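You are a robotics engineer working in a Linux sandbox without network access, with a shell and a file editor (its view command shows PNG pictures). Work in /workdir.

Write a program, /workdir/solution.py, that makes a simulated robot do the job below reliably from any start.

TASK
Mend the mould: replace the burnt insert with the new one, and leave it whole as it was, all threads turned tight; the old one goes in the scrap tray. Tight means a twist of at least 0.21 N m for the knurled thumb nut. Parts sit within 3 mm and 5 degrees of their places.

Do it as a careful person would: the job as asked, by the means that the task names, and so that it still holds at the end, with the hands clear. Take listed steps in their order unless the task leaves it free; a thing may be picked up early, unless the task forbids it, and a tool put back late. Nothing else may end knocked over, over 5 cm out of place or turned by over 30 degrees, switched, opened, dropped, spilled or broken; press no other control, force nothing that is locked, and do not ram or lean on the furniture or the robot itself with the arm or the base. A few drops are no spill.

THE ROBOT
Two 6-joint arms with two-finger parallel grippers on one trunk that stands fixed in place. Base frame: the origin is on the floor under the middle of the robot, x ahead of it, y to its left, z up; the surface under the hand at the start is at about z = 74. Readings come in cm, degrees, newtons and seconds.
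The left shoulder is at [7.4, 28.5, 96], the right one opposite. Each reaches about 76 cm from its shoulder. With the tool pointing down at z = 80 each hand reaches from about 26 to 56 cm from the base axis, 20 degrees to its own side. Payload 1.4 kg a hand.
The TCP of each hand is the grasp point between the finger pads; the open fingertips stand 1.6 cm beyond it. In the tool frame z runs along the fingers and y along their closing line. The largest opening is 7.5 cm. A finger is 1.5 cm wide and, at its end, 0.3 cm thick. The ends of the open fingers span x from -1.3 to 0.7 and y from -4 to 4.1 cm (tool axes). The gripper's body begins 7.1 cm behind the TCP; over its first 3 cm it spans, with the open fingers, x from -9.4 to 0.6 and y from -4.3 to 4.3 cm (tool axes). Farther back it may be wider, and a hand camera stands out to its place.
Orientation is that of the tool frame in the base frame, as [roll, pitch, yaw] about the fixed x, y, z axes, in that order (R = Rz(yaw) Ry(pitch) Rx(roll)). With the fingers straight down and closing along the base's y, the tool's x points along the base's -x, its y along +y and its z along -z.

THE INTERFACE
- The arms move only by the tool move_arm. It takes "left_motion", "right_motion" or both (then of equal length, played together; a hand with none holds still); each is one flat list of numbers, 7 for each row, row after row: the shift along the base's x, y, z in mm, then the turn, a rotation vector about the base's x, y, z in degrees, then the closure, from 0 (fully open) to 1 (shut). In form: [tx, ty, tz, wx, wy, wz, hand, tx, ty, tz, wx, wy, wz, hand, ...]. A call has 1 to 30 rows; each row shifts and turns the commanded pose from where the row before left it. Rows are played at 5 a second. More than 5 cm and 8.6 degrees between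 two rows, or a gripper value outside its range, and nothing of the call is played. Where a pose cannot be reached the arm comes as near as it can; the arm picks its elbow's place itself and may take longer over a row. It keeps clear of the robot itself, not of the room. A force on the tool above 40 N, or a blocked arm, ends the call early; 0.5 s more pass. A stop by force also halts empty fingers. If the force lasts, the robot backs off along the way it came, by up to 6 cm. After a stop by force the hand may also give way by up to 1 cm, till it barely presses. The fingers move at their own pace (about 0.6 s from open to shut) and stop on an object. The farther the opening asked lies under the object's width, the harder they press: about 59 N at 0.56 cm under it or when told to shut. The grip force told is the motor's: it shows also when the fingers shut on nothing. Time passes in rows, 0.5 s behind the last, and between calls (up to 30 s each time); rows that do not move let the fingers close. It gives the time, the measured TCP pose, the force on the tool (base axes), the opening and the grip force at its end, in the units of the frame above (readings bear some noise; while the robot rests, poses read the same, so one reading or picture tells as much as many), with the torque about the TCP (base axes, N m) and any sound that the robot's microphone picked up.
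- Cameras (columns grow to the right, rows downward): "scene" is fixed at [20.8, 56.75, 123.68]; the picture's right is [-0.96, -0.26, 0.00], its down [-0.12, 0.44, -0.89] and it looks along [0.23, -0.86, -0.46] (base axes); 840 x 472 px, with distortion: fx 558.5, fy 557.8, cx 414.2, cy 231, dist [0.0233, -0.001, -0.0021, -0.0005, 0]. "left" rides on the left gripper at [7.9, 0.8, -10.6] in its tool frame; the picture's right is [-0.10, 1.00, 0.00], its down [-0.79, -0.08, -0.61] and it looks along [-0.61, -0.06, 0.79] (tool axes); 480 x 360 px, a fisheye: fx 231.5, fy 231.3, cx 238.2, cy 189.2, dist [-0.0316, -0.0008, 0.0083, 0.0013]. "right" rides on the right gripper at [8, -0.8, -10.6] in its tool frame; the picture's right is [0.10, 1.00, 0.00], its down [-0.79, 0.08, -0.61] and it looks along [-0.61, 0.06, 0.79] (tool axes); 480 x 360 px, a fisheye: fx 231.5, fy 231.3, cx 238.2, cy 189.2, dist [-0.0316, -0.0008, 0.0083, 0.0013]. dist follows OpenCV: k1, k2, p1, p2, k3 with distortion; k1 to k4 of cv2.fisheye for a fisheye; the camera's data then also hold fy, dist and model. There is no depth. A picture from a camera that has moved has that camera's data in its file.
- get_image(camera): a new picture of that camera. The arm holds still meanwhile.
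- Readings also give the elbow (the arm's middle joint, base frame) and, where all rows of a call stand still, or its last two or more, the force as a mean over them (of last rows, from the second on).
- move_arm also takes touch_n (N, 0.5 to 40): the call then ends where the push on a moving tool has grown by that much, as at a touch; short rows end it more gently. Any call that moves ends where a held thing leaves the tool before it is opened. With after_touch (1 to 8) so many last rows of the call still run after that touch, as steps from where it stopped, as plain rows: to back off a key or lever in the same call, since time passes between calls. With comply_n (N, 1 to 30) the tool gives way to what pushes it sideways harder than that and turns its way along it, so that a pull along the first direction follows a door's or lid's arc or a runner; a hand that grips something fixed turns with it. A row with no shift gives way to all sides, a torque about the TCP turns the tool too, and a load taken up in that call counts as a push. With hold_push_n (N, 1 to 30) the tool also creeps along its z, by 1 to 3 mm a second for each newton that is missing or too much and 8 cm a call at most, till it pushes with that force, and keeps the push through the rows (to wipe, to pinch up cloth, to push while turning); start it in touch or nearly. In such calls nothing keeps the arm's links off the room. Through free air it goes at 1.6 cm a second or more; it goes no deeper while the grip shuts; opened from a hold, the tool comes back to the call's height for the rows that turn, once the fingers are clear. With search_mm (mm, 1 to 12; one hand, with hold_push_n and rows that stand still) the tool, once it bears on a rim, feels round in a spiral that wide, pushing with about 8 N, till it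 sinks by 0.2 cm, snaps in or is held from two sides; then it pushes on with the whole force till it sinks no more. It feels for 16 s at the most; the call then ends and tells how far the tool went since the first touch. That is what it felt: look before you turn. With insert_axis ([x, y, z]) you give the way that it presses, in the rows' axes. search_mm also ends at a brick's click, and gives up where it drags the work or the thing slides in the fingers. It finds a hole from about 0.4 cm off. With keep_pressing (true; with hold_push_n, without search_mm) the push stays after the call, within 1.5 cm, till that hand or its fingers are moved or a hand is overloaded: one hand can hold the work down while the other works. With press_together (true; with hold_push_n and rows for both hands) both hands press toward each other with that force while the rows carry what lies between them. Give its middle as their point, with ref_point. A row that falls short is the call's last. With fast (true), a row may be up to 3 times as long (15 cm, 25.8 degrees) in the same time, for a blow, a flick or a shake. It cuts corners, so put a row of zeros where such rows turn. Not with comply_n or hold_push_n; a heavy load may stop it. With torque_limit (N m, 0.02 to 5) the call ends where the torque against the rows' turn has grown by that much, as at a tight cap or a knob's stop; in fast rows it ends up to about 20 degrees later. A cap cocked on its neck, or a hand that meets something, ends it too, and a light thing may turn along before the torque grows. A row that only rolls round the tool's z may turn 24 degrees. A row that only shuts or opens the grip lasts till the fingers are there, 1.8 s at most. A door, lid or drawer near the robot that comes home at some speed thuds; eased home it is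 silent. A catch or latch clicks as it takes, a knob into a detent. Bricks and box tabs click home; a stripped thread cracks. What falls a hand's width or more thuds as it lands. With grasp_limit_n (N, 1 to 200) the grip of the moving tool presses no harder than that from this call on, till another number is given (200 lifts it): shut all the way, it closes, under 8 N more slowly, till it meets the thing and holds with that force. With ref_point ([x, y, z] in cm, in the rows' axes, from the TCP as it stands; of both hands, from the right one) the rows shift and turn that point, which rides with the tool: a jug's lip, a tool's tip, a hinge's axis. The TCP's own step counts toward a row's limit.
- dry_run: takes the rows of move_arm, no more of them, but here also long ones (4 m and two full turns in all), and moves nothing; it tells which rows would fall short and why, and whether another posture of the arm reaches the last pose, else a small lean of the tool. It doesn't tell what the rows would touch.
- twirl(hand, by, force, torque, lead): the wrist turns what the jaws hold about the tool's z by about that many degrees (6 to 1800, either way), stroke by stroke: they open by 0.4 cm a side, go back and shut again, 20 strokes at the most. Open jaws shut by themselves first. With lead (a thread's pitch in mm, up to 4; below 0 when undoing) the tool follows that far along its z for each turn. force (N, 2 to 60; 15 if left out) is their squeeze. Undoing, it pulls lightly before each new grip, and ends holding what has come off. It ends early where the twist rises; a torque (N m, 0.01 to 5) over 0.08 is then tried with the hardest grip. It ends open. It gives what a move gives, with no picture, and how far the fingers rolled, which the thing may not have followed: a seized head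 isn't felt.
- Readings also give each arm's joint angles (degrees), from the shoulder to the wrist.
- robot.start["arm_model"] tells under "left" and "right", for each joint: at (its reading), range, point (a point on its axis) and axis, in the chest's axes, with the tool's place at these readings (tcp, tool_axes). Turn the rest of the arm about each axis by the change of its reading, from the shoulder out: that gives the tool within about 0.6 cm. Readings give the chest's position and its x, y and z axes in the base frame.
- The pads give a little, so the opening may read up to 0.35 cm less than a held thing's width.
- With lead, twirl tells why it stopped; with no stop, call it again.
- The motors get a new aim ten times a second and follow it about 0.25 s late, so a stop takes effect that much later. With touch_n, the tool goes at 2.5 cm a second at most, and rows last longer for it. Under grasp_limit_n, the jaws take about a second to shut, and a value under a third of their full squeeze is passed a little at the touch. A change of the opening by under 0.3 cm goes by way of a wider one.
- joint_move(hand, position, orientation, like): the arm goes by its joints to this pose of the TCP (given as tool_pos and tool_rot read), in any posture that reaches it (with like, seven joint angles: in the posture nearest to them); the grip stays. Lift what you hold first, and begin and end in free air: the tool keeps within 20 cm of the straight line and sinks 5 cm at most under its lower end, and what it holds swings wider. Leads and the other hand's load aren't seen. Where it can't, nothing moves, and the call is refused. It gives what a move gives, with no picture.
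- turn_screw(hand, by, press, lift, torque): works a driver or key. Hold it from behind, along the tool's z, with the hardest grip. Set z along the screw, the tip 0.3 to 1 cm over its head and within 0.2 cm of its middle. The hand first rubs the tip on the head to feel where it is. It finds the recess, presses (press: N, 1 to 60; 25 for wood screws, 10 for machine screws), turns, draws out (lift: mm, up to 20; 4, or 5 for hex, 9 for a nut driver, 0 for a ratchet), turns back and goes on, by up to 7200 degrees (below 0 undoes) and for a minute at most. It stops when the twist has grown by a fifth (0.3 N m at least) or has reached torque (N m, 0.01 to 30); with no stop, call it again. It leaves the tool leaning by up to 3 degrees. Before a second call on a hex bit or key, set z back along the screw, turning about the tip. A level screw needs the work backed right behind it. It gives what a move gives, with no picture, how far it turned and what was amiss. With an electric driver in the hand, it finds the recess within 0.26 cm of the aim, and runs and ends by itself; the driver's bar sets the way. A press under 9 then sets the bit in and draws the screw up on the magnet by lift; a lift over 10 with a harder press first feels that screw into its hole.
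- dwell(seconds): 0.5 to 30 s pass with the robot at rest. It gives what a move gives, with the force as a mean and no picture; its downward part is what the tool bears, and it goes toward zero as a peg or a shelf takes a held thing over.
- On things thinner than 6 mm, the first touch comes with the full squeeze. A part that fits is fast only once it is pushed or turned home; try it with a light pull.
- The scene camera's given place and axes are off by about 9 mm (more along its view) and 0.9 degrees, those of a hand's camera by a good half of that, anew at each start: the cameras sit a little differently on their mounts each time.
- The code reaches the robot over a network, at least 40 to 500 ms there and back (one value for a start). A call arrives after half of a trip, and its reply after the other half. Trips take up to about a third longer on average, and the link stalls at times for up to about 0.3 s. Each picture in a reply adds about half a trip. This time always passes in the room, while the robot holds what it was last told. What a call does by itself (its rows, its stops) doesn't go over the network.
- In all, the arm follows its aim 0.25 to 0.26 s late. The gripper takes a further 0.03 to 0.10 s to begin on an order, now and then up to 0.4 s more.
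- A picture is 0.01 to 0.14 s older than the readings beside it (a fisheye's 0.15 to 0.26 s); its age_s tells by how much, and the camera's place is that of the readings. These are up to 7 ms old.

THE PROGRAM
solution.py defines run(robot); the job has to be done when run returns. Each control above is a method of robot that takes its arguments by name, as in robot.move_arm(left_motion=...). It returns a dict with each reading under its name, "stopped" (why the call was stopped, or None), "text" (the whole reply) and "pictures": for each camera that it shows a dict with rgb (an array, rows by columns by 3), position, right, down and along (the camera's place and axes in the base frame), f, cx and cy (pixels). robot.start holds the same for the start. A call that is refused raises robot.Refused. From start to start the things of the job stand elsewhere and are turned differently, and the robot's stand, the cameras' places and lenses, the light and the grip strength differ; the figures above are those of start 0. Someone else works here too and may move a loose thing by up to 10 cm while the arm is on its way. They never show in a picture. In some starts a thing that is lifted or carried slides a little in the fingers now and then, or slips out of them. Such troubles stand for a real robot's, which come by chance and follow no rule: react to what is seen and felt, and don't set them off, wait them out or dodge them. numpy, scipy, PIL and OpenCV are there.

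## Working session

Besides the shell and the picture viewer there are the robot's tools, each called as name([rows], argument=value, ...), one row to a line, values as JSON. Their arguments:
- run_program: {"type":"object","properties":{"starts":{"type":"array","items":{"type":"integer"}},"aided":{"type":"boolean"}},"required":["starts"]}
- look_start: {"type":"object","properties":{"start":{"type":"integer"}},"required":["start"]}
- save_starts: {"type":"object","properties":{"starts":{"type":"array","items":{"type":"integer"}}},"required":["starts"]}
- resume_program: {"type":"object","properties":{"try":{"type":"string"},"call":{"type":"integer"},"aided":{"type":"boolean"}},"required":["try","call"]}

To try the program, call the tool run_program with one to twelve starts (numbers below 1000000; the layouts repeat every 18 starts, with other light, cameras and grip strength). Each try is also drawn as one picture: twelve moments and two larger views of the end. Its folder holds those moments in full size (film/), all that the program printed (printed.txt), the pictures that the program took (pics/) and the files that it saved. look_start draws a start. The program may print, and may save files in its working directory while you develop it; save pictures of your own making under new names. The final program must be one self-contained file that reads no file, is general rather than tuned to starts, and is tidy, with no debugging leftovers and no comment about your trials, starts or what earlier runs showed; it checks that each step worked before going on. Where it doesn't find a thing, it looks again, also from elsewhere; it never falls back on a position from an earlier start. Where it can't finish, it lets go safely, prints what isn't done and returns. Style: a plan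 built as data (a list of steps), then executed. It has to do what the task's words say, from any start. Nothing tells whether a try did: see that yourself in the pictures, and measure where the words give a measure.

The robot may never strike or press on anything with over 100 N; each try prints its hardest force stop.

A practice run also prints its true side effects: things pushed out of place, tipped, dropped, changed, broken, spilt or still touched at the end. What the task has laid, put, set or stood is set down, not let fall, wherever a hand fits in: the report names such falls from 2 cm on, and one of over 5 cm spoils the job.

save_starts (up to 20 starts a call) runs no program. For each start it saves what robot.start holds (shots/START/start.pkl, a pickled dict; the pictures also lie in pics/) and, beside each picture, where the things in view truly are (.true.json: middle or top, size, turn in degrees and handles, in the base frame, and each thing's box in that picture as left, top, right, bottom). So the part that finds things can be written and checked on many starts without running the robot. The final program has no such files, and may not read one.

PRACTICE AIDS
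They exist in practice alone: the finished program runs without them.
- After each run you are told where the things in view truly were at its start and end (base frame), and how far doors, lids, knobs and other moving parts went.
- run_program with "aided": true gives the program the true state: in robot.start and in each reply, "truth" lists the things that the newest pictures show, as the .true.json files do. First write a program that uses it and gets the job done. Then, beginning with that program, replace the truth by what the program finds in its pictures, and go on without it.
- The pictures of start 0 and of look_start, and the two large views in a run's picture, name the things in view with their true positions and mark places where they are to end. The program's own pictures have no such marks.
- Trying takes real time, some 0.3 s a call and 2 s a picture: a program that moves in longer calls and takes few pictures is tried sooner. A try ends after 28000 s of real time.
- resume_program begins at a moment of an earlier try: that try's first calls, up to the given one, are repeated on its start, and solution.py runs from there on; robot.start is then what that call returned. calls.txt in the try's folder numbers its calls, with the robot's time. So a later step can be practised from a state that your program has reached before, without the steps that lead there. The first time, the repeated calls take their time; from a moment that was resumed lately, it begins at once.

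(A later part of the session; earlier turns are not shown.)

```bash
cd /workdir/dev; cat src/50_scene.py
```

```text
# ---------------------------------------------------------------- what is known of the bench


class Thing:
    """A part. Its pose is None while unknown; home is its place in the mould's axes, and fitted
    tells that it sits in the mould. bias is how far off the camera sees it when it is held there."""

    def __init__(self, name, shape, colour, home=None):
        self.name, self.shape, self.colour, self.home = name, shape, colour, home
        self.pose, self.fitted, self.bias = None, False, np.zeros(3)

    def pieces(self):
        return apply(self.pose, self.shape.pieces)


class Heights:
    """A height map of the bench, for keeping the hand and its load clear of things."""

    CELL, CORNER, SIZE = 0.25, np.array([5.0, -80.0]), (360, 580)
    FLOOR = np.dstack([*(np.indices(SIZE) * CELL + CORNER[:, None, None]), np.full(SIZE, TABLE_Z)])

    def __init__(self, things, unseen, margin, least=0.0):
        """Where no table was seen, something may stand that is the taller the wider it is."""
        depth = cv2.distanceTransform(unseen.astype(np.uint8), cv2.DIST_L2, 3) * self.CELL
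        tops = TABLE_Z + np.maximum(np.minimum(3.5 + 1.8 * depth, 27) * unseen, least).astype(np.float32)
        pieces = [piece for thing in things for piece in thing.pieces()]
        drawn = np.zeros(self.SIZE, np.float32)
        for piece in sorted(pieces, key=lambda piece: piece[:, 2].max()):
            cv2.fillConvexPoly(drawn, self.outline(piece), float(piece[:, 2].max()))
        disc = cv2.getStructuringElement(cv2.MORPH_ELLIPSE, (2 * round(margin / self.CELL) + 1,) * 2)
        self.tops = cv2.dilate(np.maximum(tops, drawn), disc)

    @classmethod
    def cells(cls, points):
        cells = np.clip(np.round((points[..., :2] - cls.CORNER) / cls.CELL), 0, np.array(cls.SIZE) - 1).astype(int)
        return cells[..., 0], cells[..., 1]

    @classmethod
    def outline(cls, points):
        return cv2.convexHull(np.stack(cls.cells(points)[::-1], -1).astype(np.int32))

    def headroom(self, points):
        return (points[..., 2] - self.tops[self.cells(points)]).min(-1)

    def elbowroom(self, points):
        """The least level distance from points to anything that stands on the table."""
        bare = (self.tops < TABLE_Z + 0.2).astype(np.uint8)
        return cv2.distanceTransform(bare, cv2.DIST_L2, 3)[self.cells(points)].min(-1) * self.CELL


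class Scene:
    """The things of the job, and the part of the table that was seen to be bare."""

    def __init__(self):
        self.mould, self.stand = Thing("mould", MOULD, "steel"), Thing("robot's stand", STAND, None)
        self.stand.pose = shift(z=TABLE_Z)
        self.bar = Thing("clamp bar", BAR, "blue", shift(z=BAR_Z))
        self.nuts = [Thing(f"{name} nut", NUT, "brass", shift(0, end * STUD_Y, NUT_Z))
                     for name, end in (("right", -1), ("left", 1))]
        self.inserts = [Thing("insert", INSERT, "steel", pocket) for pocket in POCKETS]
        self.burnt, self.spare = Thing("burnt insert", BURNT, "soot"), Thing("new insert", INSERT, "steel")
        self.tray = Thing("scrap tray", TRAY, "red")
        self.bare = np.zeros(Heights.SIZE, bool)

    def things(self, but=()):
        everything = [self.mould, self.bar, *self.nuts, *self.inserts, self.burnt, self.spare, self.tray]
        return [thing for thing in everything if thing.pose is not None and thing not in but]

    def named(self, name):
        return next(thing for thing in (self.bar, *self.nuts, self.burnt, self.spare, self.tray) if thing.name == name)

    def put_home(self, thing, rise=0.0):
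        thing.pose, thing.fitted = self.mould.pose @ thing.home @ shift(z=rise), True

    def heights(self, but, margin, least=0.0):
        return Heights([self.stand, *self.things(but)], ~self.bare, margin, least)

    def set_mould(self, frame):
        self.mould.pose = frame
        for thing in (self.bar, *self.nuts, *self.inserts):
            self.put_home(thing)

    def mould_edges(self, view):
        """The visible edges of the mould and all that is fitted to it, in the mould's axes."""
        parts = [thing for thing in self.things() if thing.fitted or thing is self.mould]
        return np.vstack([moved(inverse(self.mould.pose) @ part.pose,
                                part.shape.visible(part.pose, view.eye[:3, 3], self.things([part]))) for part in parts])

    def find_mould(self, view):
        """The mould as this view shows it, found by its blue bar, or None."""
        best = Fit(None)
        for points in self.blobs(view, view.colours["blue"], TABLE_Z + BAR_Z + 1.5, 15, 400):
            direction = np.linalg.eigh(np.cov(points[:, :2].T))[1][:, 1]
            yaw = (np.degrees(np.arctan2(direction[1], direction[0]))) % 180 - 90
            self.set_mould(shift(*points[:, :2].mean(0), TABLE_Z) @ spin(yaw))
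            edges, (x, y, z, yaw) = self.mould_edges(view), grid(span(2, 0.5), span(9, 0.5), span(2, 1), span(4, 2)).T
            for _, start in best_poses(view, edges[::3], self.mould.pose @ shift(x, y, z) @ spin(yaw), 2.0, 6):
                fit = fit_edges([(view, lambda _: edges)], start, start, [3] * 3 + [5] * 3, (7, 5, 4, 3, 2, 1.5))
                best = max(best, fit, key=lambda fit: fit.merit)
        for thing in self.things():
            thing.pose = None
        return best if best.share > 0.7 and best.count > 120 else None

    def sight_mould(self, view):
        """The known mould as this view shows it, or None."""
        edges, frame, best = self.mould_edges(view), self.mould.pose, Fit(None)
        for swing, step in ((1.5, 0.5), (7.5, 0.75)):
            steps = grid([0], [0], span(swing / 6, 1), span(swing, step), span(swing, step), span(swing * 0.7, 2))
            poses = view.eye @ nudged(np.eye(4), steps) @ inverse(view.eye) @ frame
            for _, start in best_poses(view, edges[::2], poses, 1.5, 2 if swing < 2 else 4):
                fit = fit_edges([(view, lambda _: edges)], start, frame, [2] * 3 + [4] * 3)
                best = max(best, fit, key=lambda fit: fit.merit)
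            if best.share > 0.72:
                break
        return best if best.share > 0.62 and best.count > 70 else None

    def spot_burnt(self, view):
        """Tell the burnt insert from the sound ones by its dark top. False if that is not clear."""
        tops = [view.pixels(apply(insert.pose, grid(span(1.3, 0.26) - 0.5, span(1.3, 0.26), [4])))
                for insert in self.inserts]
        light = np.array([np.median(view.lookup(view.rgb, at)[view.shows(at)].mean(1))
                          if view.shows(at).mean() > 0.5 else np.nan for at in tops])
        if np.isfinite(light).sum() < 3 or np.nanmin(light) > 0.5 * np.sort(light)[1]:
            return False
        self.burnt.home = self.spare.home = self.inserts.pop(np.nanargmin(light)).home
        self.put_home(self.burnt)
        return True

    def covered(self, view, but=(), margin=2):
        return view.cover([piece for thing in self.things(but) for piece in thing.pieces()], margin)

    def map_table(self, view, held):
        """Note where this view shows that nothing unknown stands."""
        known = (view.colours["table"] | self.covered(view, [held], 4)) & view.free
        if held:
            known &= ~view.cover(held.pieces(), 3)
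        steep = norm(Heights.FLOOR[..., :2] - view.eye[:2, 3]) < 1.5 * (view.eye[2, 3] - TABLE_Z)
        self.bare |= widened(view.lookup(known, view.pixels(Heights.FLOOR)) & steep, -2)

    def vacant(self, view, thing, frame):
        """Whether the table looks bare where the thing would stand at frame. Notes it if not."""
        ground = apply(frame, thing.shape.points)
        patch = cv2.fillConvexPoly(np.zeros(Heights.SIZE, np.uint8), Heights.outline(ground), 1)
        at = view.pixels(Heights.FLOOR[widened(patch, 2)])
        seen = view.shows(at) & ~view.lookup(self.covered(view, margin=5), at)
        if (seen & ~view.lookup(view.colours["table"], at)).sum() * Heights.CELL ** 2 < 1.5:
            return True
        self.bare &= ~widened(patch, 4)
        return False

    @staticmethod
    def blobs(view, mask, z, least, most):
        """Patches of a mask, as points at height z, that cover least to most cm2 of the bench."""
        count, labels = cv2.connectedComponents((widened(widened(mask, -1), 2) & view.free).astype(np.uint8))
        found = []
        for label in np.flatnonzero(np.bincount(labels.ravel())[1:] > 25) + 1:
            points = view.on_level(np.argwhere(labels == label)[:, ::-1], z)
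            area = cv2.contourArea(cv2.convexHull(points[:, :2].astype(np.float32)))
            x, y = points[:, :2].mean(0)
            if least < area < most and 17 < x < 75 and abs(y) < 70:
                found.append(points)
        return found

    def colour_share(self, view, thing, frame):
        """The share of the thing's colour in its outline at frame, or None if that is mostly hidden."""
        points = apply(frame, thing.shape.filling)
        at = view.pixels(points)
        shown = view.shows(at) & ~hidden(points, view.eye[:3, 3], self.things([thing]))
        return view.lookup(view.colours[thing.colour], at[shown]).mean() if shown.mean() > 0.2 else None

    def best_fit(self, view, thing, starts, sigma):
        """The best fit of a thing's edges from several starts that also has the thing's colour."""
        others, best = self.things([thing]), Fit(None)
        for start in starts:
            edges = thing.shape.visible(start, view.eye[:3, 3], others)
            fit = fit_edges([(view, lambda _: edges)], start, start, sigma)
            if fit.merit > best.merit and (self.colour_share(view, thing, fit.pose) or 0) > 0.55:
                best = fit
        return best

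    def likely_poses(self, view, thing, frames, reach, keep):
        """The best supported poses within a level reach of any of the frames."""
        slides, found = shift(*grid(*[span(reach, reach / 6)] * 2).T), []
        for frame in frames:
            edges = thing.shape.visible(frame, view.eye[:3, 3])
            found += best_poses(view, edges, slides @ frame, 1.5, 1)
        return [frame for _, frame in sorted(found, key=lambda entry: -entry[0])[:keep]]

    def ground(self, thing):
        """The height of what a loose thing stands on."""
        if thing is not self.tray and self.tray.pose is not None:
            return TABLE_Z + 0.4 * (np.abs(apply(inverse(self.tray.pose), thing.pose[:3, 3])[:2]).max() < 6)
        return TABLE_Z

    def locate(self, view, thing):
        """Find a loose thing in a view, at its last place or elsewhere on the table. True if seen."""
        best, shape = Fit(None), thing.shape
        sigma = (1, 1, 0.08, 0.3, 0.3, 8) if view.sure else (1, 1, 0.3, 0.8, 0.8, 8)
        if thing.pose is not None:
            yaws = heading(thing.pose) + (np.zeros(1) if shape is NUT else span(8, 4))
            frames = shift(*thing.pose[:2, 3], self.ground(thing)) @ spin(yaws)
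            best = self.best_fit(view, thing, self.likely_poses(view, thing, frames, 1.2, 2), sigma)
        if best.share < 0.8:
            size = np.prod(np.ptp(shape.points, axis=0)[:2])
            mask = view.colours[thing.colour] & ~self.covered(view, [thing])
            yaws = [0] if shape is NUT else np.arange(0, {TRAY: 90, BAR: 180}.get(shape, 360), 4 if size > 50 else 10)
            for points in self.blobs(view, mask, TABLE_Z + shape.middle[2], 0.4 * size, 5 * size):
                frames = shift(*points[:, :2].mean(0), TABLE_Z) @ spin(np.array(yaws))
                starts = self.likely_poses(view, thing, frames, np.sqrt(size) / 5 + 0.6, 5)
                best = max(best, self.best_fit(view, thing, starts, sigma), key=lambda fit: fit.merit)
        if best.share < 0.55 or best.count < 16:
            return False
        thing.pose = best.pose
        return True

    def locate_in_mould(self, view, thing):
        """Find a thing in or on its place in the mould. True if seen."""
        taken = any(other.fitted and other.home is thing.home for other in self.things([thing]))
        step = self.measure_rise(view, thing) if view.sure and thing.home is not None and not taken else None
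        if step is not None:
            thing.pose, thing.fitted = nudged(self.mould.pose @ thing.home, step), True
        return step is not None

    def at_home(self, thing):
        miss = gap(self.mould.pose @ thing.home, thing.pose)
        return thing.fitted and miss[2] < 0.2 + 0.01 * thing.shape.size and norm(miss[3:]) < 3

    def keep_track(self, view, held):
        """Look for the loose things that are missing or no longer where they were."""
        for thing in (self.tray, self.spare, self.bar, self.burnt, *self.nuts):
            if thing is not held and not thing.fitted and (thing is not self.burnt or thing.home is not None):
                if thing.pose is not None:
                    share = self.colour_share(view, thing, thing.pose)
                    if share is None or share > 0.25:
                        continue
                    thing.pose = None
                if not self.locate(view, thing):
                    self.locate_in_mould(view, thing)

    def measure_hold(self, view, arm):
        """See how the load lies between the fingers, where it can only slide and swing. True if seen."""
        thing, eye = arm.load, view.eye
        view.eye = arm.mount
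        x, z, swing = grid(span(0.9, 0.15), span(0.9, 0.15), span(15, 3)).T
        edges = thing.shape.visible(arm.hold, arm.mount[:3, 3])
        sights = [(view, lambda frame: thing.shape.visible(frame, arm.mount[:3, 3]))]
        found = best_poses(view, edges, shift(x, 0, z) @ turn(1, swing) @ arm.hold, 1.2, 2)
        best = max((fit_edges(sights, start, arm.hold, (0.5, 0.15, 0.5, 1.0, 6, 1.0), (3, 2, 1.5))
                    for start in [arm.hold] + [frame for _, frame in found]), key=lambda fit: fit.merit)
        firm = fit_edges(sights, best.pose, arm.grasp, (0.06, 0.15, 0.06, 1.0, 0.3, 1.0), (2, 1.5))
        view.eye = eye
        if best.share < 0.55:
            return False
        slide = norm(apply(firm.pose, thing.shape.middle) - apply(arm.grasp, thing.shape.middle))
        if slide < 0.3 and firm.share > 0.55 and abs(gap(arm.grasp, best.pose)[4]) < 14 / thing.shape.size:
            arm.hold = firm.pose
        else:
            arm.hold = arm.grasp = best.pose
        return True

    def measure_rise(self, view, thing):
        """The step from a part's home in the mould to where the view shows it, or None."""
        home = self.mould.pose @ thing.home
        edges = thing.shape.visible(home, view.eye[:3, 3], self.things([thing]))
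        starts = [frame for _, frame in best_poses(view, edges, shift(z=np.arange(-0.2, 2.2, 0.05)) @ home, 1.2, 3)]
        fit = self.best_fit(view, thing, [home] + starts, (0.06, 0.06, 0.5, 1.5, 1.5, 1.5))
        return gap(home, fit.pose) if fit.share > 0.55 else None
```

```bash
cd /workdir/dev; cat src/60_moves.py
```

```text
# ---------------------------------------------------------------- handling

Leg = namedtuple("Leg", "cost arm source grip goal")
Swing = namedtuple("Swing", "arm grip low high")
HOVER, PLAY, SQUEEZE, PRESS = 3.2, 1.5, 0.8, 0.75


class Worker:
    """Looks at the bench, and moves things on it with either arm."""

    def __init__(self, robot):
        self.link = Link(robot)
        self.arms = [Arm(self.link, side) for side in ("right", "left")]
        self.scene = Scene()

    # ---- looking

    def look(self, arm):
        """Take a picture and learn from it: the arm's true pose, its hold, the table, loose things."""
        scene, view = self.scene, arm.view()
        if arm.load:
            view.hold_seen = scene.measure_hold(view, arm)
            arm.load.pose = arm.tool @ arm.hold
        if scene.mould.pose is None:
            fit = scene.find_mould(view)
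            if fit:
                place = fit.pose[:3, 3] + 0.0
                level = shift(*arm.tool[:3, 3]) @ pose(axes=(spin(heading(fit.pose)) @ inverse(fit.pose))[:3, :3])
                place = apply(level, place - arm.tool[:3, 3])
                scene.set_mould(shift(place[0], place[1], TABLE_Z) @ spin(heading(fit.pose)))
        else:
            fit = scene.sight_mould(view)
        view.sure = fit is not None
        if fit:
            tool = scene.mould.pose @ inverse(fit.pose) @ arm.tool
            lever = np.eye(6)
            lever[:3, 3:] = np.cross(np.eye(3), tool[:3, 3] - scene.mould.pose[:3, 3]).T * RAD
            arm.misreading.learn(arm.joints, gap(arm.reading, tool), 4 * lever @ fit.spread @ lever.T)
            view.eye = arm.tool @ arm.mount
            if arm.load:
                arm.load.pose = arm.tool @ arm.hold
            if scene.burnt.home is None:
                scene.spot_burnt(view)
        if len(arm.misreading.seen) > 0:
            scene.keep_track(view, arm.load)
            scene.map_table(view, arm.load)
        return view

    def tour(self, arm, enough):
        """Look from above at the arm's side of the bench till enough() holds."""
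        self.make_way(arm)
        arm.play([FULL_OPENING])
        for x, y, yaw, tilt in ((44, 12, 20, 8), (34, 8, 15, -5), (28, 30, 0, -12), (42, 44, 0, 0), (52, 28, 0, 15)):
            self.travel(arm, shift(x, y * arm.outward, TABLE_Z + 22) @ hand_down(-yaw * arm.outward, tilt))
            self.look(arm)
            if enough():
                return True
        return False

    def find(self, thing):
        if thing.pose is None and not any(self.tour(arm, lambda: thing.pose is not None) for arm in self.arms):
            raise Trouble(f"the {thing.name} is nowhere to be seen")

    # ---- moving the arms

    def travel(self, arm, goal):
        """Go to a pose on a way that keeps the hand and its load above everything."""
        start = arm.tool
        yaws = [arm.chain.bearing(frame) + arm.chain.roll(frame) for frame in (start, goal)]
        first, last = (spin(-yaw)[:3, :3] @ frame[:3, :3] for yaw, frame in zip(yaws, (start, goal)))
        tilting, way = rotvec(last @ first.T), goal[:3, 3] - start[:3, 3]
        count = int(max(norm(way) / 1.0, (abs(yaws[1] - yaws[0]) + norm(tilting)) / 2.5, 1))
        share = np.linspace(0, 1, count + 1)[:, None]
        path = shift(*(start[:3, 3] + share * way).T) @ spin(yaws[0] + share[:, 0] * (yaws[1] - yaws[0])) @ pose(
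            axes=rot(share * tilting) @ first)
        points = hand_points(arm.opening)
        if arm.load:
            points = np.vstack([points, apply(arm.hold, arm.load.shape.points)])
        if self.scene.bare.any():
            room = self.scene.heights([arm.load], 1.5, 3.5).headroom(apply(path, points))
            top = min((path[:, 2, 3] - room).max() + 1.6, TABLE_Z + 22)
            path[:, 2, 3] = np.maximum(path[:, 2, 3], top)
        aims = arm.aims([*path[:-1:2 if arm.load else 3], path[-1], goal])
        arm.move(aims, 2.2 if arm.load else 3.5)

    def rise(self, arm, height, pace=1.0):
        arm.move([shift(z=height) @ arm.aim], pace)

    def rest(self, arm):
        goal = shift(27, 34 * arm.outward, TABLE_Z + 24) @ hand_down()
        if norm(gap(arm.tool, goal)[:3]) > 4:
            self.travel(arm, goal)

    def make_way(self, arm):
        for other in self.arms:
            if other is not arm:
                self.rest(other)

    # ---- choosing hands, grips and places

    def effort(self, arm, thing, frames, grips):
        """How awkward each grip is with the thing at each frame; infinite where it cannot be done."""
        tools = combined(frames, grips)
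        effort = np.full(len(tools), np.inf)
        heights = self.scene.heights([thing], 0.25)
        room = heights.headroom(apply(tools, hand_points(thing.shape.width + PLAY)))
        free = np.flatnonzero((room > 0.1) & (lean(tools) > 120))
        if len(free):
            slack = np.minimum(arm.slack(tools[free]), arm.slack(shift(z=HOVER + 1) @ tools[free]) + 1)
            tilt = -np.degrees(np.arcsin(tools[free, 2, 0]))
            effort[free] = np.where(slack > 3, np.maximum(16 - slack, 0) + 0.15 * np.abs(tilt - 8), np.inf)
        return effort.reshape(-1, len(grips))

    def parking(self, thing, near, yaws, count=40):
        """Bare places on the table for a thing, with the cost of each: roomy and near is best."""
        places = shift(*grid(np.arange(26, 60, 2), np.arange(-50, 41, 2)).T, TABLE_Z)
        frames = combined(places, spin(np.array(yaws, float)))
        room = self.scene.heights([thing], 0).elbowroom(apply(frames, thing.shape.points))
        cost = 0.25 * norm(frames[:, :2, 3] - near[:2, 3]) + 2.5 * np.maximum(4.5 - room, 0)
        order = [i for i in np.argsort(cost) if room[i] > 1.2][:count * len(yaws)]
        return frames[order], cost[order]

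    def route(self, thing, goals, costs=0.0, arms=None, grips=None):
        """The next leg that takes a thing to one of the goals: straight there, or else to a place on
        the table from which another hand or grip can go on."""
        shape = thing.shape
        arms, grips = arms or self.arms, shape.grips if grips is None else grips
        sources, turned = thing.pose @ shape.alike, 0.05 * np.abs(heading(shape.alike))

        def best_leg(arms, grips, goals, costs):
            best = Leg(np.inf, None, None, None, None)
            for arm in arms:
                taking = self.effort(arm, thing, sources, grips) + turned[:, None]
                usable = np.flatnonzero(np.isfinite(taking).any(0))
                if len(usable) and len(goals):
                    total = taking.min(0)[usable] + self.effort(arm, thing, goals, grips[usable]) + costs[:, None]
                    goal, grip = np.unravel_index(total.argmin(), total.shape)
                    if total[goal, grip] < best.cost:
                        source = sources[taking[:, usable[grip]].argmin()]
                        best = Leg(total[goal, grip], arm, source, grips[usable[grip]], goals[goal])
            return best

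        goals = np.reshape(goals, (-1, 4, 4))
        leg = best_leg(arms, grips, goals, np.zeros(len(goals)) + costs)
        if leg.cost < np.inf:
            return leg, True
        stops, costs = self.parking(thing, (thing.pose + goals[0]) / 2, np.arange(0, 360, 30), 60)
        costs = costs + np.min([(self.effort(arm, thing, stops, grips) + self.effort(arm, thing, goals, grips).min(0))
                                .min(1) for arm in arms], 0)
        leg = best_leg(self.arms, shape.grips, stops, costs)
        if leg.cost == np.inf:
            raise Trouble(f"no hand can move the {thing.name} from where it is")
        return leg, False

    # ---- taking and putting

    def approach(self, arm, thing, grip):
        """Bring the open fingers round a thing, looking at it from just above first."""
        self.make_way(arm)
        arm.play([thing.shape.width + PLAY])
        planned = thing.pose
        self.travel(arm, shift(z=HOVER) @ planned @ grip)
        for attempt in range(5):
            if attempt:
                arm.settle(shift(z=HOVER) @ thing.pose @ grip)
            view = self.look(arm)
            if not thing.fitted:
                if not self.scene.locate(view, thing):
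                    thing.pose = None
                    raise Trouble(f"the {thing.name} is not where it was")
                alike = thing.pose @ thing.shape.alike
                if thing.shape is NUT:
                    alike = thing.pose @ spin(heading(inverse(thing.pose) @ planned))[None]
                change = gap(planned, alike)
                thing.pose, change = alike[norm(change[:, 3:]).argmin()], change[norm(change[:, 3:]).argmin()]
                if norm(change[:3]) > 2.5 or norm(change[3:]) > 15:
                    raise Trouble(f"the {thing.name} has been moved")
            miss = gap(arm.tool, shift(z=HOVER) @ thing.pose @ grip)
            if attempt and norm(miss[:2]) < 0.18 and norm(miss[3:]) < 1.0:
                break
        down = arm.aims(shift(z=np.linspace(HOVER, 0, 9)) @ thing.pose @ grip)
        arm.move([*down, *arm.circling(down[-1], 0.25, 8)], 0.6)
        miss = gap(arm.tool, thing.pose @ grip)
        if norm(miss[:3]) > 0.6:
            raise Trouble(f"the fingers met something on the way down to the {thing.name}")

    def clasp(self, arm, thing, squeeze=SQUEEZE):
        arm.move([thing.shape.width - squeeze])
        if abs(arm.width + 0.05 - thing.shape.width) > 0.33:
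            raise Trouble(f"the fingers did not close on the {thing.name}")

    def lift(self, arm, thing, grip, height):
        """Draw the clasped thing straight up. False, and back down, if it stays where it is."""
        start, level = arm.aim, arm.reading[2, 3]
        arm.carry(thing, grip)
        up = arm.aims(shift(z=np.linspace(0, height, 7)) @ thing.pose @ grip)
        arm.move([*arm.circling(up, 0.15, 6), *arm.circling(up[-1], 0.2, 4)], 0.8)
        if arm.reading[2, 3] - level < 0.4 * height:
            arm.move([start], 0.8)
            arm.carry(None)
            return False
        thing.fitted = False
        self.look(arm)
        return True

    def take(self, arm, thing, grip):
        self.approach(arm, thing, grip)
        self.clasp(arm, thing)
        if not self.lift(arm, thing, grip, 3.6 if thing.fitted else 2.6):
            raise Trouble(f"the {thing.name} does not come up")

    def lower(self, arm, goal, level):
        """Lower the load till it bears, which it should do level cm above its pose goal.
        Tells how high it stays."""
        height = arm.height_over(goal)
        for _ in range(8):
            level = min(level, height) - 0.55
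            aims = arm.aims(shift(z=np.linspace(height, level, 7)) @ goal @ inverse(arm.hold), 0.15)
            arm.move(arm.circling(aims, 0.2, 6), 0.8)
            height = arm.height_over(goal)
            if height > level + 0.28:
                return height
            level = max(height - 0.6, 0)
        raise Trouble(f"nothing bears the {arm.load.name}")

    def wiggle(self, arm, goal, radius):
        """Press the load on where it bears, circling, and follow it down if it sinks."""
        height = arm.height_over(goal)
        aim = arm.aims(shift(z=height) @ goal @ inverse(arm.hold), PRESS)
        arm.move(arm.circling(aim, radius, int(30 * radius), 6), 0.8)
        if 0.2 < arm.height_over(goal) < height - 0.25:
            self.lower(arm, goal, arm.height_over(goal) - 0.3)

    def open_up(self, arm, opening):
        """Stop pressing, open the fingers and draw them straight up."""
        arm.carry(None)
        arm.move([arm.reading, opening, shift(z=HOVER) @ arm.reading], 1.0)

    def let_go(self, arm):
        arm.load.pose = arm.tool @ arm.hold
        self.open_up(arm, arm.load.shape.width + PLAY)
        return self.look(arm)

    def set_down(self, arm, goal):
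        """Stand the load on the table or in the tray."""
        thing, on_table = arm.load, abs(goal[2, 3] - TABLE_Z) < 1e-6
        self.travel(arm, shift(z=4.5) @ goal @ inverse(arm.hold))
        view = self.look(arm)
        if on_table and not self.scene.vacant(view, thing, goal):
            raise Trouble(f"the place for the {thing.name} is taken")
        arm.move(arm.aims(shift(z=np.array([3, 2, 1])) @ goal @ inverse(arm.hold), 0.15), 0.8)
        if self.lower(arm, goal, 0) > 1.0:
            self.rise(arm, 2.0)
            raise Trouble(f"something is in the way under the {thing.name}")
        self.scene.locate(self.let_go(arm), thing)

    def hover(self, arm, goal):
        """Hold the load at a pose, checked with the camera."""
        for _ in range(4):
            arm.settle(goal @ inverse(arm.hold))
            view = self.look(arm)
            miss = gap(arm.load.pose, goal)
            if norm(miss[:2]) < 0.13 and abs(miss[2]) < 0.25 and norm(miss[3:]) < 0.8:
                break
        if not (view.sure and view.hold_seen):
            raise Trouble(f"the {arm.load.name} cannot be seen well enough in the fingers")

    def seated(self, arm, goal, entry):
        view = self.look(arm)
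        miss = gap(goal, arm.load.pose)
        return view.sure and view.hold_seen and norm(miss[:2]) < 0.25 and miss[2] < 0.13 + 0.06 * entry

    def seat(self, arm, goal, entry):
        """Work the load into its place; entry is how much higher it stays if it misses that.
        Each miss corrects the aim, and later tries feel round about."""
        thing, correction = arm.load, np.zeros(2)
        self.travel(arm, shift(z=entry + 1.8) @ goal @ inverse(arm.hold))
        self.look(arm)
        for aside in [(0, 0)] * 3 + list(circle((0, 0, 0), 0.16, 5)[:, :2]):
            target = shift(*aside) @ goal
            self.hover(arm, shift(z=entry + 0.55) @ target)
            self.lower(arm, shift(*correction) @ target, entry)
            if self.seated(arm, goal, entry):
                return
            correction = np.clip(correction + 0.6 * gap(thing.pose, target)[:2], -0.4, 0.4)
            for radius in (0.45, 0.7, 0.55):
                self.wiggle(arm, target, radius)
                if self.seated(arm, goal, entry):
                    return
            arm.move(arm.aims(shift(z=entry + 0.9) @ target @ inverse(arm.hold)), 0.6)
        raise Trouble(f"the {thing.name} does not go into its place")

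    def fetch(self, thing, goals, costs=0.0, arms=None, grips=None):
        """Get a thing into a hand that can take it to one of the goals. Gives that leg."""
        for _ in range(4):
            self.find(thing)
            leg, direct = self.route(thing, goals, costs, arms, grips)
            thing.pose = leg.source
            self.take(leg.arm, thing, leg.grip)
            if direct:
                return leg
            self.set_down(leg.arm, leg.goal)
        raise Trouble(f"the {thing.name} cannot be brought within reach")

    def park(self, arm):
        """Stand the load on a bare place nearby."""
        thing = arm.load
        yaws = heading(arm.tool @ arm.hold) + span(90, 15)
        for count in (40, 400):
            frames, costs = self.parking(thing, arm.tool, yaws, count)
            costs = costs + self.effort(arm, thing, frames, inverse(arm.hold)[None])[:, 0]
            if np.isfinite(costs).any():
                costs += 0.02 * np.abs(wrap(heading(frames) - yaws.mean()))
                return self.set_down(arm, frames[costs.argmin()])
        raise Trouble(f"there is no room for the {thing.name}")

    def recover(self):
        """After a trouble: set down what is held, open the fingers and get them clear."""
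        for arm in self.arms:
            if arm.load and not arm.load.fitted:
                self.park(arm)
                continue
            if arm.load:
                arm.play(arm.aims(arm.load.pose @ inverse(arm.hold)), 0.6)
            if arm.tool[2, 3] < TABLE_Z + 9.5:
                self.open_up(arm, arm.width + 1.0 if arm.opening < arm.width - 0.2 else arm.opening)
```

```bash
cd /workdir/dev; cat src/70_job.py; cat x_dev.py
```

```text
# ---------------------------------------------------------------- the job

LIGHT_SQUEEZE, RUNNING_TWIST, FIRM_TWIST, TIGHT_TWIST = 0.4, 0.19, 0.33, 0.45


class Mender(Worker):
    """The steps of the job. Each looks at how things stand, so it can be run again after a trouble,
    and raises Trouble unless it has seen that it worked."""

    def __init__(self, robot):
        super().__init__(robot)
        self.swings = {}

    def survey(self):
        scene = self.scene
        for arm in self.arms[::-1]:
            self.rest(arm)
        for arm in self.arms:
            for y, tilt in ((34, -15), (24, -20), (40, -8)):
                self.travel(arm, shift(27, y * arm.outward, TABLE_Z + 18) @ hand_down(0, tilt))
                if arm.calibrate():
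                    break
            self.rest(arm)
        for arm in self.arms:
            self.tour(arm, lambda: False)
        for thing in (scene.mould, scene.burnt, scene.spare, scene.tray):
            self.find(thing)

    def swing_for(self, nut):
        """The hand and grip that give the longest strokes round a nut's stud, and their ends."""
        if nut in self.swings:
            return self.swings[nut]
        home, yaws, best = self.scene.mould.pose @ nut.home, span(180, 5), (0, None)
        for arm in self.arms:
            middle = arm.chain.bearing(home) - heading(home)
            frames = home @ spin(middle + yaws)
            free = np.isfinite(self.effort(arm, nut, shift(z=0.8) @ frames, NUT.grips))
            for grip, usable in zip(NUT.grips, free.T):
                runs = [list(run) for ok, run in itertools.groupby(range(len(yaws)), lambda i: usable[i]) if ok]
                low, high = yaws[max(runs, key=len)][[0, -1]] + (5, -5) if runs else (0, 0)
                low, high = max(low, (low + high) / 2 - 100), min(high, (low + high) / 2 + 100)
                merit = high - low - (180 - lean(grip)) - 0.3 * norm(home[:2, 3] - arm.chain.points[0, :2])
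                if merit > best[0]:
                    best = merit, Swing(arm, grip, middle + low, middle + high)
        if best[1] is None:
            raise Trouble(f"no hand can turn the {nut.name}")
        self.swings[nut] = best[1]
        return best[1]

    def on_stud(self, nut, yaw, rise):
        return self.scene.mould.pose @ nut.home @ shift(z=rise) @ spin(yaw)

    def stroke(self, nut, swing, start, end, rise, press=0.0, lead=PITCH):
        """The aims of a stroke round the stud, which rises by lead for each turn."""
        yaws = np.linspace(start, end, int(abs(end - start) / 15) + 2)
        return swing.arm.aims(self.on_stud(nut, yaws, rise + (yaws - start) / 360 * lead) @ swing.grip, press)

    def yaw_on_stud(self, nut, swing):
        middle = (swing.low + swing.high) / 2
        return middle + heading(inverse(self.on_stud(nut, middle, 0)) @ swing.arm.tool @ inverse(swing.grip))

    def study(self, nut, swing, yaws):
        """Look at the mould from along the stroke, so that the hand will keep to the stud's axis.
        Gives the views."""
        views = []
        for yaw in yaws:
            self.travel(swing.arm, self.on_stud(nut, yaw, HOVER + THREAD_LENGTH) @ swing.grip)
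            views.append(self.look(swing.arm))
        return views

    def check_nut(self, nut, swing, start, end):
        """How high the nut stands on its stud, as seen from along the stroke."""
        views = self.study(nut, swing, (start, (start + end) / 2, end))
        steps = [step for step in (self.scene.measure_rise(view, nut) for view in views) if step is not None]
        if not steps:
            nut.pose, nut.fitted = None, False
            raise Trouble(f"the {nut.name} is not seen on its stud")
        rise = np.median(steps, 0)[2]
        self.scene.put_home(nut, rise)
        return rise

    def reach_for(self, nut, swing, start, end):
        """Bring the fingers round a nut on its stud, at the start of a stroke. Gives its rise."""
        self.make_way(swing.arm)
        swing.arm.move([NUT.width + PLAY])
        rise = max(self.check_nut(nut, swing, end, start), 0)
        nut.pose = self.on_stud(nut, start, rise)
        self.approach(swing.arm, nut, swing.grip)
        return rise

    def swing_back(self, nut, swing, start, end, rise):
        arm, back = swing.arm, self.stroke(nut, swing, start, end, rise, lead=0)
        arm.move([back[0], NUT.width + 1.1, *back[1:], *arm.circling(back[-1], 0.25, 4)], 1.5, 17, fast=True)

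    def learn_bias(self, nut, swing):
        """Note how far off the camera sees the clasped nut while the stud holds it in its true place."""
        truly, nut.fitted = nut.pose, False
        swing.arm.carry(nut, swing.grip)
        view = self.look(swing.arm)
        if view.sure and view.hold_seen:
            nut.bias = np.clip(gap(truly, nut.pose)[:3], -0.25, 0.25)
        swing.arm.carry(None)
        nut.pose, nut.fitted = truly, True

    def unscrew(self, name):
        nut = self.scene.named(name)
        self.find(nut)
        if not nut.fitted:
            return
        arm, grip, low, high = swing = self.swing_for(nut)
        rise = self.reach_for(nut, swing, low, high)
        rise *= rise > 0.2
        for count in range(int(10 * 360 / (high - low))):
            self.clasp(arm, nut)
            arm.move(self.stroke(nut, swing, low, high, rise, -0.15), 1.0, 16, fast=True)
            rise = min(rise + (high - low) / 360 * PITCH, THREAD_LENGTH)
            nut.pose = self.on_stud(nut, high, rise)
            if count == 1 and rise < 0.2:
                self.learn_bias(nut, swing)
            if rise > THREAD_LENGTH - 0.08 and self.lift(arm, nut, grip, 2.4):
                return self.park(arm)
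            self.swing_back(nut, swing, high, low, rise)
            if count == 0:
                self.look(arm)
        raise Trouble(f"the {nut.name} does not come off")

    def lay_aside(self, name):
        thing = self.scene.named(name)
        if not thing.fitted:
            return self.find(thing)
        frames, costs = self.parking(thing, thing.pose, heading(thing.pose) + span(60, 15))
        leg = self.fetch(thing, frames, costs + 0.05 * np.abs(wrap(heading(frames) - heading(thing.pose))))
        self.set_down(leg.arm, leg.goal)

    def scrap(self, name):
        thing, tray = self.scene.named(name), self.scene.tray

        def in_tray():
            place = apply(inverse(tray.pose) @ thing.pose, thing.shape.middle)
            return np.abs(place[:2]).max() < 4.7 and place[2] < 3.3

        def places():
            x, y, yaw = grid(span(2, 1), span(2, 1), np.arange(0, 360, 15)).T
            inside = np.abs(apply(shift(x, y) @ spin(yaw), thing.shape.points)[..., :2]).max((1, 2)) < 4.5
            return (tray.pose @ shift(x, y, 0.4) @ spin(yaw))[inside], 1.5 * np.hypot(x, y)[inside]

        self.find(tray)
        self.find(thing)
        if not in_tray():
            leg = self.fetch(thing, *places())
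            self.travel(leg.arm, shift(z=7) @ leg.goal @ inverse(leg.arm.hold))
            if not self.scene.locate(self.look(leg.arm), tray):
                raise Trouble("the scrap tray is not where it was")
            frames, costs = places()
            costs = costs + self.effort(leg.arm, thing, frames, inverse(leg.arm.hold)[None])[:, 0]
            costs += 0.05 * np.abs(wrap(heading(frames) - heading(leg.goal)))
            if not np.isfinite(costs).any():
                raise Trouble("the scrap tray is out of this hand's reach")
            self.set_down(leg.arm, frames[costs.argmin()])
        if thing.pose is None or tray.pose is None or not in_tray():
            raise Trouble(f"the {thing.name} is not in the tray")

    def fit(self, name, entry):
        scene, thing = self.scene, self.scene.named(name)
        self.find(thing)
        if not scene.at_home(thing):
            leg = self.fetch(thing, scene.mould.pose @ thing.home)
            self.seat(leg.arm, leg.goal, entry)
            if not scene.locate_in_mould(self.let_go(leg.arm), thing):
                thing.pose = None
            if thing.pose is None or not scene.at_home(thing):
                raise Trouble(f"the {thing.name} does not sit in its place")
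        scene.put_home(thing)

    def start_nut(self, nut, swing):
        """Set a loose nut on its stud and give it a first stroke. It is let go only if it stays on."""
        arm, grip, low, high = swing
        self.fetch(nut, self.on_stud(nut, high, THREAD_LENGTH), arms=[arm], grips=grip[None])
        self.study(nut, swing, (low, (low + high) / 2))
        goal = shift(*nut.bias) @ self.on_stud(nut, high, THREAD_LENGTH)
        self.seat(arm, goal, STUD_TIP_Z - NUT_Z - THREAD_LENGTH)
        held = swing._replace(grip=inverse(self.on_stud(nut, high, THREAD_LENGTH)) @ goal @ inverse(arm.hold))
        arm.move(self.stroke(nut, held, high, low, THREAD_LENGTH, PRESS, 0), 1.0, 16, fast=True)
        self.look(arm)
        miss = gap(self.on_stud(nut, low, THREAD_LENGTH), nut.pose)
        if norm(miss[:2]) > 0.4 or not -0.5 < miss[2] < 0.3:
            raise Trouble(f"the {nut.name} has left its stud")
        arm.carry(None)
        self.scene.put_home(nut, THREAD_LENGTH)
        self.swing_back(nut, swing, low, high, THREAD_LENGTH)

    def tighten(self, nut, swing, rise):
        """Turn on in small steps with the hardest grip. True once the twist is that of a tight nut,
        or is firm and grows no more because the fingers slip."""
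        arm, twists = swing.arm, []
        self.clasp(arm, nut)
        for yaw in np.arange(swing.high - 6, swing.high - 73, -6):
            aim = arm.aims(self.on_stud(nut, yaw, rise) @ swing.grip)[0]
            arm.move([aim] * 4)
            twists.append(arm.twist)
            if twists[-1] > TIGHT_TWIST or len(twists) > 3 and min(twists[-4:]) > FIRM_TWIST:
                print(f"The {nut.name} is turned with {twists[-1]:.2f} N m.")
                self.open_up(arm, NUT.width + PLAY)
                return True
        self.swing_back(nut, swing, yaw, swing.high, rise)
        return False

    def screw_on(self, name):
        nut = self.scene.named(name)
        self.find(nut)
        arm, _, low, high = swing = self.swing_for(nut)
        if nut.fitted:
            rise = self.reach_for(nut, swing, high, low)
        else:
            self.start_nut(nut, swing)
            rise = THREAD_LENGTH
        for _ in range(int(10 * 360 / (high - low))):
            self.clasp(arm, nut, LIGHT_SQUEEZE)
            press = PRESS if rise > THREAD_LENGTH - 0.2 else 0.1
            arm.move(self.stroke(nut, swing, high, low, rise, press), 1.0, 16, fast=True)
            rise, twist = max(rise - (high - low) / 360 * PITCH, 0.1), arm.twist
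            self.swing_back(nut, swing, low, high, rise)
            if twist > RUNNING_TWIST and self.tighten(nut, swing, rise):
                if self.check_nut(nut, swing, high, low) < 0.22:
                    return
                self.unscrew(name)
                raise Trouble(f"the {nut.name} jammed on its way down")
        raise Trouble(f"the {nut.name} does not get tight")

    def withdraw(self):
        self.recover()
        for arm in self.arms:
            self.rest(arm)


Step = namedtuple("Step", "aim action arguments")
PLAN = [
    Step("find the mould, the new insert and the tray", Mender.survey, ()),
    Step("take off the right nut", Mender.unscrew, ("right nut",)),
    Step("take off the left nut", Mender.unscrew, ("left nut",)),
    Step("lift off the clamp bar", Mender.lay_aside, ("clamp bar",)),
    Step("put the burnt insert in the scrap tray", Mender.scrap, ("burnt insert",)),
    Step("fit the new insert", Mender.fit, ("new insert", BLOCK_Z - SEAT_Z)),
    Step("put the clamp bar back", Mender.fit, ("clamp bar", STUD_TIP_Z - BAR_Z)),
    Step("screw the left nut tight", Mender.screw_on, ("left nut",)),
    Step("screw the right nut tight", Mender.screw_on, ("right nut",)),
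    Step("take the hands away", Mender.withdraw, ()),
]
ATTEMPTS = 6


def carry_out(mender, step):
    for attempt in range(ATTEMPTS):
        try:
            if attempt:
                mender.recover()
            step.action(mender, *step.arguments)
            return True
        except Trouble as trouble:
            print(f"Trying to {step.aim}: {trouble}.")
    return False


def run(robot):
    mender = Mender(robot)
    for number, step in enumerate(PLAN):
        if not carry_out(mender, step):
            carry_out(mender, PLAN[-1])
            print("Not done: " + "; ".join(left.aim for left in PLAN[number:-1] or PLAN[-1:]) + ".")
            return
    print("The mould is mended.")
# ---- development only: tracing, logging, resuming
import pickle,time,json,os,traceback,copy
np.set_printoptions(precision=2,suppress=True,linewidth=220)
DEV=dict(log=[],truth={},m=None,f=None,depth=0,n=0)
def tr(*a):
    m=DEV['m']
    if DEV['f']: print(f"{m.link.reply['time_s']:6.1f} c{DEV['n']}",'  '*DEV['depth']+' '.join(str(x) for x in a),file=DEV['f'],flush=True)
def dev_truth(thing):
    names={'right nut':'knurled thumb nut','left nut':'knurled thumb nut','new insert':'insert'}
    c=[t for t in DEV['truth'] if t['name']==names.get(thing.name,thing.name)]
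    if not c or thing.pose is None: return ''
    sc=DEV['m'].scene; back=DEV.get('M',np.eye(4))@inverse(sc.mould.pose) if 'M' in DEV else np.eye(4)
    p=apply(back@thing.pose,thing.shape.middle); t=min(c,key=lambda t:norm(p-t['centre']))
    return f"[{thing.name} true {t['centre']} yaw {t['yaw']} tilt {t['tilt']} est-true {p-t['centre']} lean {lean(thing.pose):.1f}]"
_call=Link.call
def _logged(self,control,**k):
    o=_call(self,control,**k); DEV['log'].append((control,k,{a:b for a,b in o.items() if a!='pictures'})); DEV['n']+=1
    if o.get('truth'): DEV['truth']=o['truth']
    ex=[l for l in o['text'].split('\n') if l and not l.startswith(('stops so far','left_','right_','chest','time_s','left joints','right joints','picture'))] if control!='get_image' else []
    if ex: tr('  !!',ex)
    return o
Link.call=_logged
def traced(cls,name,after=None,before=None):
    f=getattr(cls,name)
    def g(self,*a,**k):
        if before: tr(name,before(self,*a,**k)); DEV['depth']+=1
        try: r=f(self,*a,**k)
        finally:
            if before: DEV['depth']-=1
        if after:
            s=after(self,r,*a,**k)
            if s: tr(name,'->',s)
        return r
    setattr(cls,name,g)
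def fs(f): return 'None' if f is None else f"{f.share:.2f}/{f.count}"
def pz(T): return f"{T[:3,3]} yaw {heading(T):.0f} tilt {-np.degrees(np.arcsin(T[2,0])):.0f}"
for n in('sight_mould','find_mould'):
    def keep(s,r,*a): DEV['fit']=r
    traced(Scene,n,keep)
def _bf(s,r,view,thing,*a): DEV['bf']=DEV.get('bf','')+f" {thing.name}:{fs(r)}"
traced(Scene,'best_fit',_bf)
_look=Worker.look
def look(self,arm):
    T,h=arm.tool,arm.hold; DEV['bf']=''; t=time.process_time(); v=_look(self,arm)
    DEV.setdefault('views',{})[DEV['n']]=(v.eye,[(x.name,x.pose) for x in self.scene.things()])
    tr('look',arm.side[0],pz(arm.tool),fs(DEV.get('fit')),gap(T,arm.tool),*(['hold',v.hold_seen,gap(h,arm.hold),dev_truth(arm.load)] if arm.load else []),DEV['bf'],f"{time.process_time()-t:.1f}s"); DEV['bf']=''
    return v
Worker.look=look
def _loc(s,r,view,thing):
    b,DEV['bf']=DEV['bf'],''
    return f"{r} {b} {dev_truth(thing)}" if r or b else ''
traced(Scene,'locate',_loc)
traced(Scene,'measure_rise',lambda s,r,view,thing:f"{r} {DEV['bf']} {dev_truth(thing)}")
traced(Arm,'settle',lambda s,r,goal,*a:f"miss {gap(s.tool,goal)} lead {s.lead}")
traced(Arm,'calibrate',lambda s,r:f"{r} {s.mount[:3,3]}")
traced(Worker,'route',lambda s,r,thing,*a:f"{thing.name} {r[0].arm.side} cost {r[0].cost:.1f} direct {r[1]} from {pz(r[0].source@r[0].grip)} to {pz(r[0].goal@r[0].grip)}")
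traced(Mender,'learn_bias',lambda s,r,nut,sw:f"{nut.bias}")
traced(Mender,'tighten',lambda s,r,nut,*a:f"{r} {dev_truth(nut)}",lambda s,*a:'')
traced(Worker,'seated',lambda s,r,arm,goal,*a:f"{r} {gap(goal,arm.load.pose)}")
traced(Worker,'wiggle',lambda s,r,arm,goal,*a:f"{a} {gap(goal,arm.tool@arm.hold)}")
traced(Worker,'lower',lambda s,r,arm,goal,*a:f"{np.array(a)} {r:.2f} off {gap(goal,arm.tool@arm.hold)} F {arm.read('contact_force')}")
traced(Worker,'lift',lambda s,r,arm,thing,*a:f"{r} {dev_truth(thing)}")
traced(Worker,'clasp',lambda s,r,arm,thing,*a:f"w {arm.width} {arm.read('grip_force')}N {dev_truth(thing)}")
traced(Worker,'approach',lambda s,r,arm,thing,grip:f"miss {gap(arm.tool,thing.pose@grip)}",lambda s,arm,thing,grip:thing.name)
traced(Worker,'set_down',None,lambda s,arm,goal:f"{arm.load.name} {pz(goal)}")
traced(Worker,'seat',None,lambda s,arm,*a:arm.load.name)
traced(Worker,'recover',None,lambda s:'')
traced(Mender,'swing_for',lambda s,r,nut:f"{r.arm.side} tilt {180-lean(r.grip):.0f} {r.low:.0f}..{r.high:.0f}")
def _play(s,r,aims,*a,**k):
    if (k.get('fast') or len(aims)==4) and s.read('grip_force')>5: return f"lag {gap(s.reading,s.aim)} yaw {heading(s.tool):.0f} z {s.reading[2,3]:.2f} F {s.read('contact_force')} T {s.twist:.2f} w {s.width}"
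traced(Arm,'play',_play)
_init=Trouble.__init__
def _tinit(s,*a): _init(s,*a); tr('TROUBLE',*a)
Trouble.__init__=_tinit
def dev_state(m):
    sc=m.scene
    return dict(things={k:([(t.pose,t.fitted,t.home,t.bias) for t in v] if isinstance(v,list) else (v.pose,v.fitted,v.home,v.bias)) for k,v in vars(sc).items() if k!='bare'},bare=sc.bare.copy(),
        arms=[(a.mount,a.aim,a.lead,a.opening,list(a.misreading.seen)) for a in m.arms],M=DEV.get('M'),swings={k.name:(v.arm.side,*v[1:]) for k,v in m.swings.items()})
def dev_restore(m,s):
    sc=m.scene; sc.bare=s['bare']; del sc.inserts[len(s['things']['inserts']):]
    m.swings={sc.named(k):Swing(m.arms[v[0]=='left'],*v[1:]) for k,v in s['swings'].items()}
    if s.get('M') is not None: DEV['M']=s['M']
    for k,v in s['things'].items():
        for t,x in zip(getattr(sc,k),v) if isinstance(v,list) else [(getattr(sc,k),v)]: t.pose,t.fitted,t.home,t.bias=x
    for a,(a.mount,a.aim,a.lead,a.opening,seen) in ((a,x) for a,x in zip(m.arms,s['arms'])):
        if seen: a.misreading.seen=seen[:-1]; a.misreading.learn(*seen[-1])
class Proxy:
    def __init__(s,r,start): s.r=r; s.start=start; s.Refused=r.Refused
    def __getattr__(s,n): return getattr(s.r,n)
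def run(robot):
    first,last,start=0,len(PLAN),robot.start; states={}
    cfg=json.load(open('/workdir/dev/cfg.json')); last=cfg.get('last',last)
    if robot.start['time_s']>0:
        start,old=pickle.load(open(f"/workdir/runs/{cfg['from']}/states.pkl",'rb'))
        first=min(old,key=lambda k:abs(old[k][1]-robot.start['time_s'])); m=Mender(Proxy(robot,start)); m.link.reply=robot.start; dev_restore(m,old[first][2]); DEV['n']=old[first][0]
    else:
        m=Mender(robot)
        b=[t for t in start.get('truth',[]) if t['name']=='clamp bar']
        if b: DEV['M']=shift(*b[0]['centre'][:2],74)
    DEV['m']=m; DEV['f']=open('trace.txt','w')
    try:
        for i in range(first,last):
            states[i]=(DEV['n'],m.link.reply['time_s'],dev_state(m)); tr('STEP',i,PLAN[i].aim)
            if not carry_out(m,PLAN[i]): print('FAILED at',PLAN[i].aim); carry_out(m,PLAN[-1]); break
        else: states[last]=(DEV['n'],m.link.reply['time_s'],dev_state(m)); print('done')
    except Exception: tr(traceback.format_exc()); print(traceback.format_exc()[-400:])
    finally:
        pickle.dump((start,states),open('states.pkl','wb')); pickle.dump((start,DEV['log']),open('log.pkl','wb')); pickle.dump(DEV.get('views'),open('views.pkl','wb'))
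```

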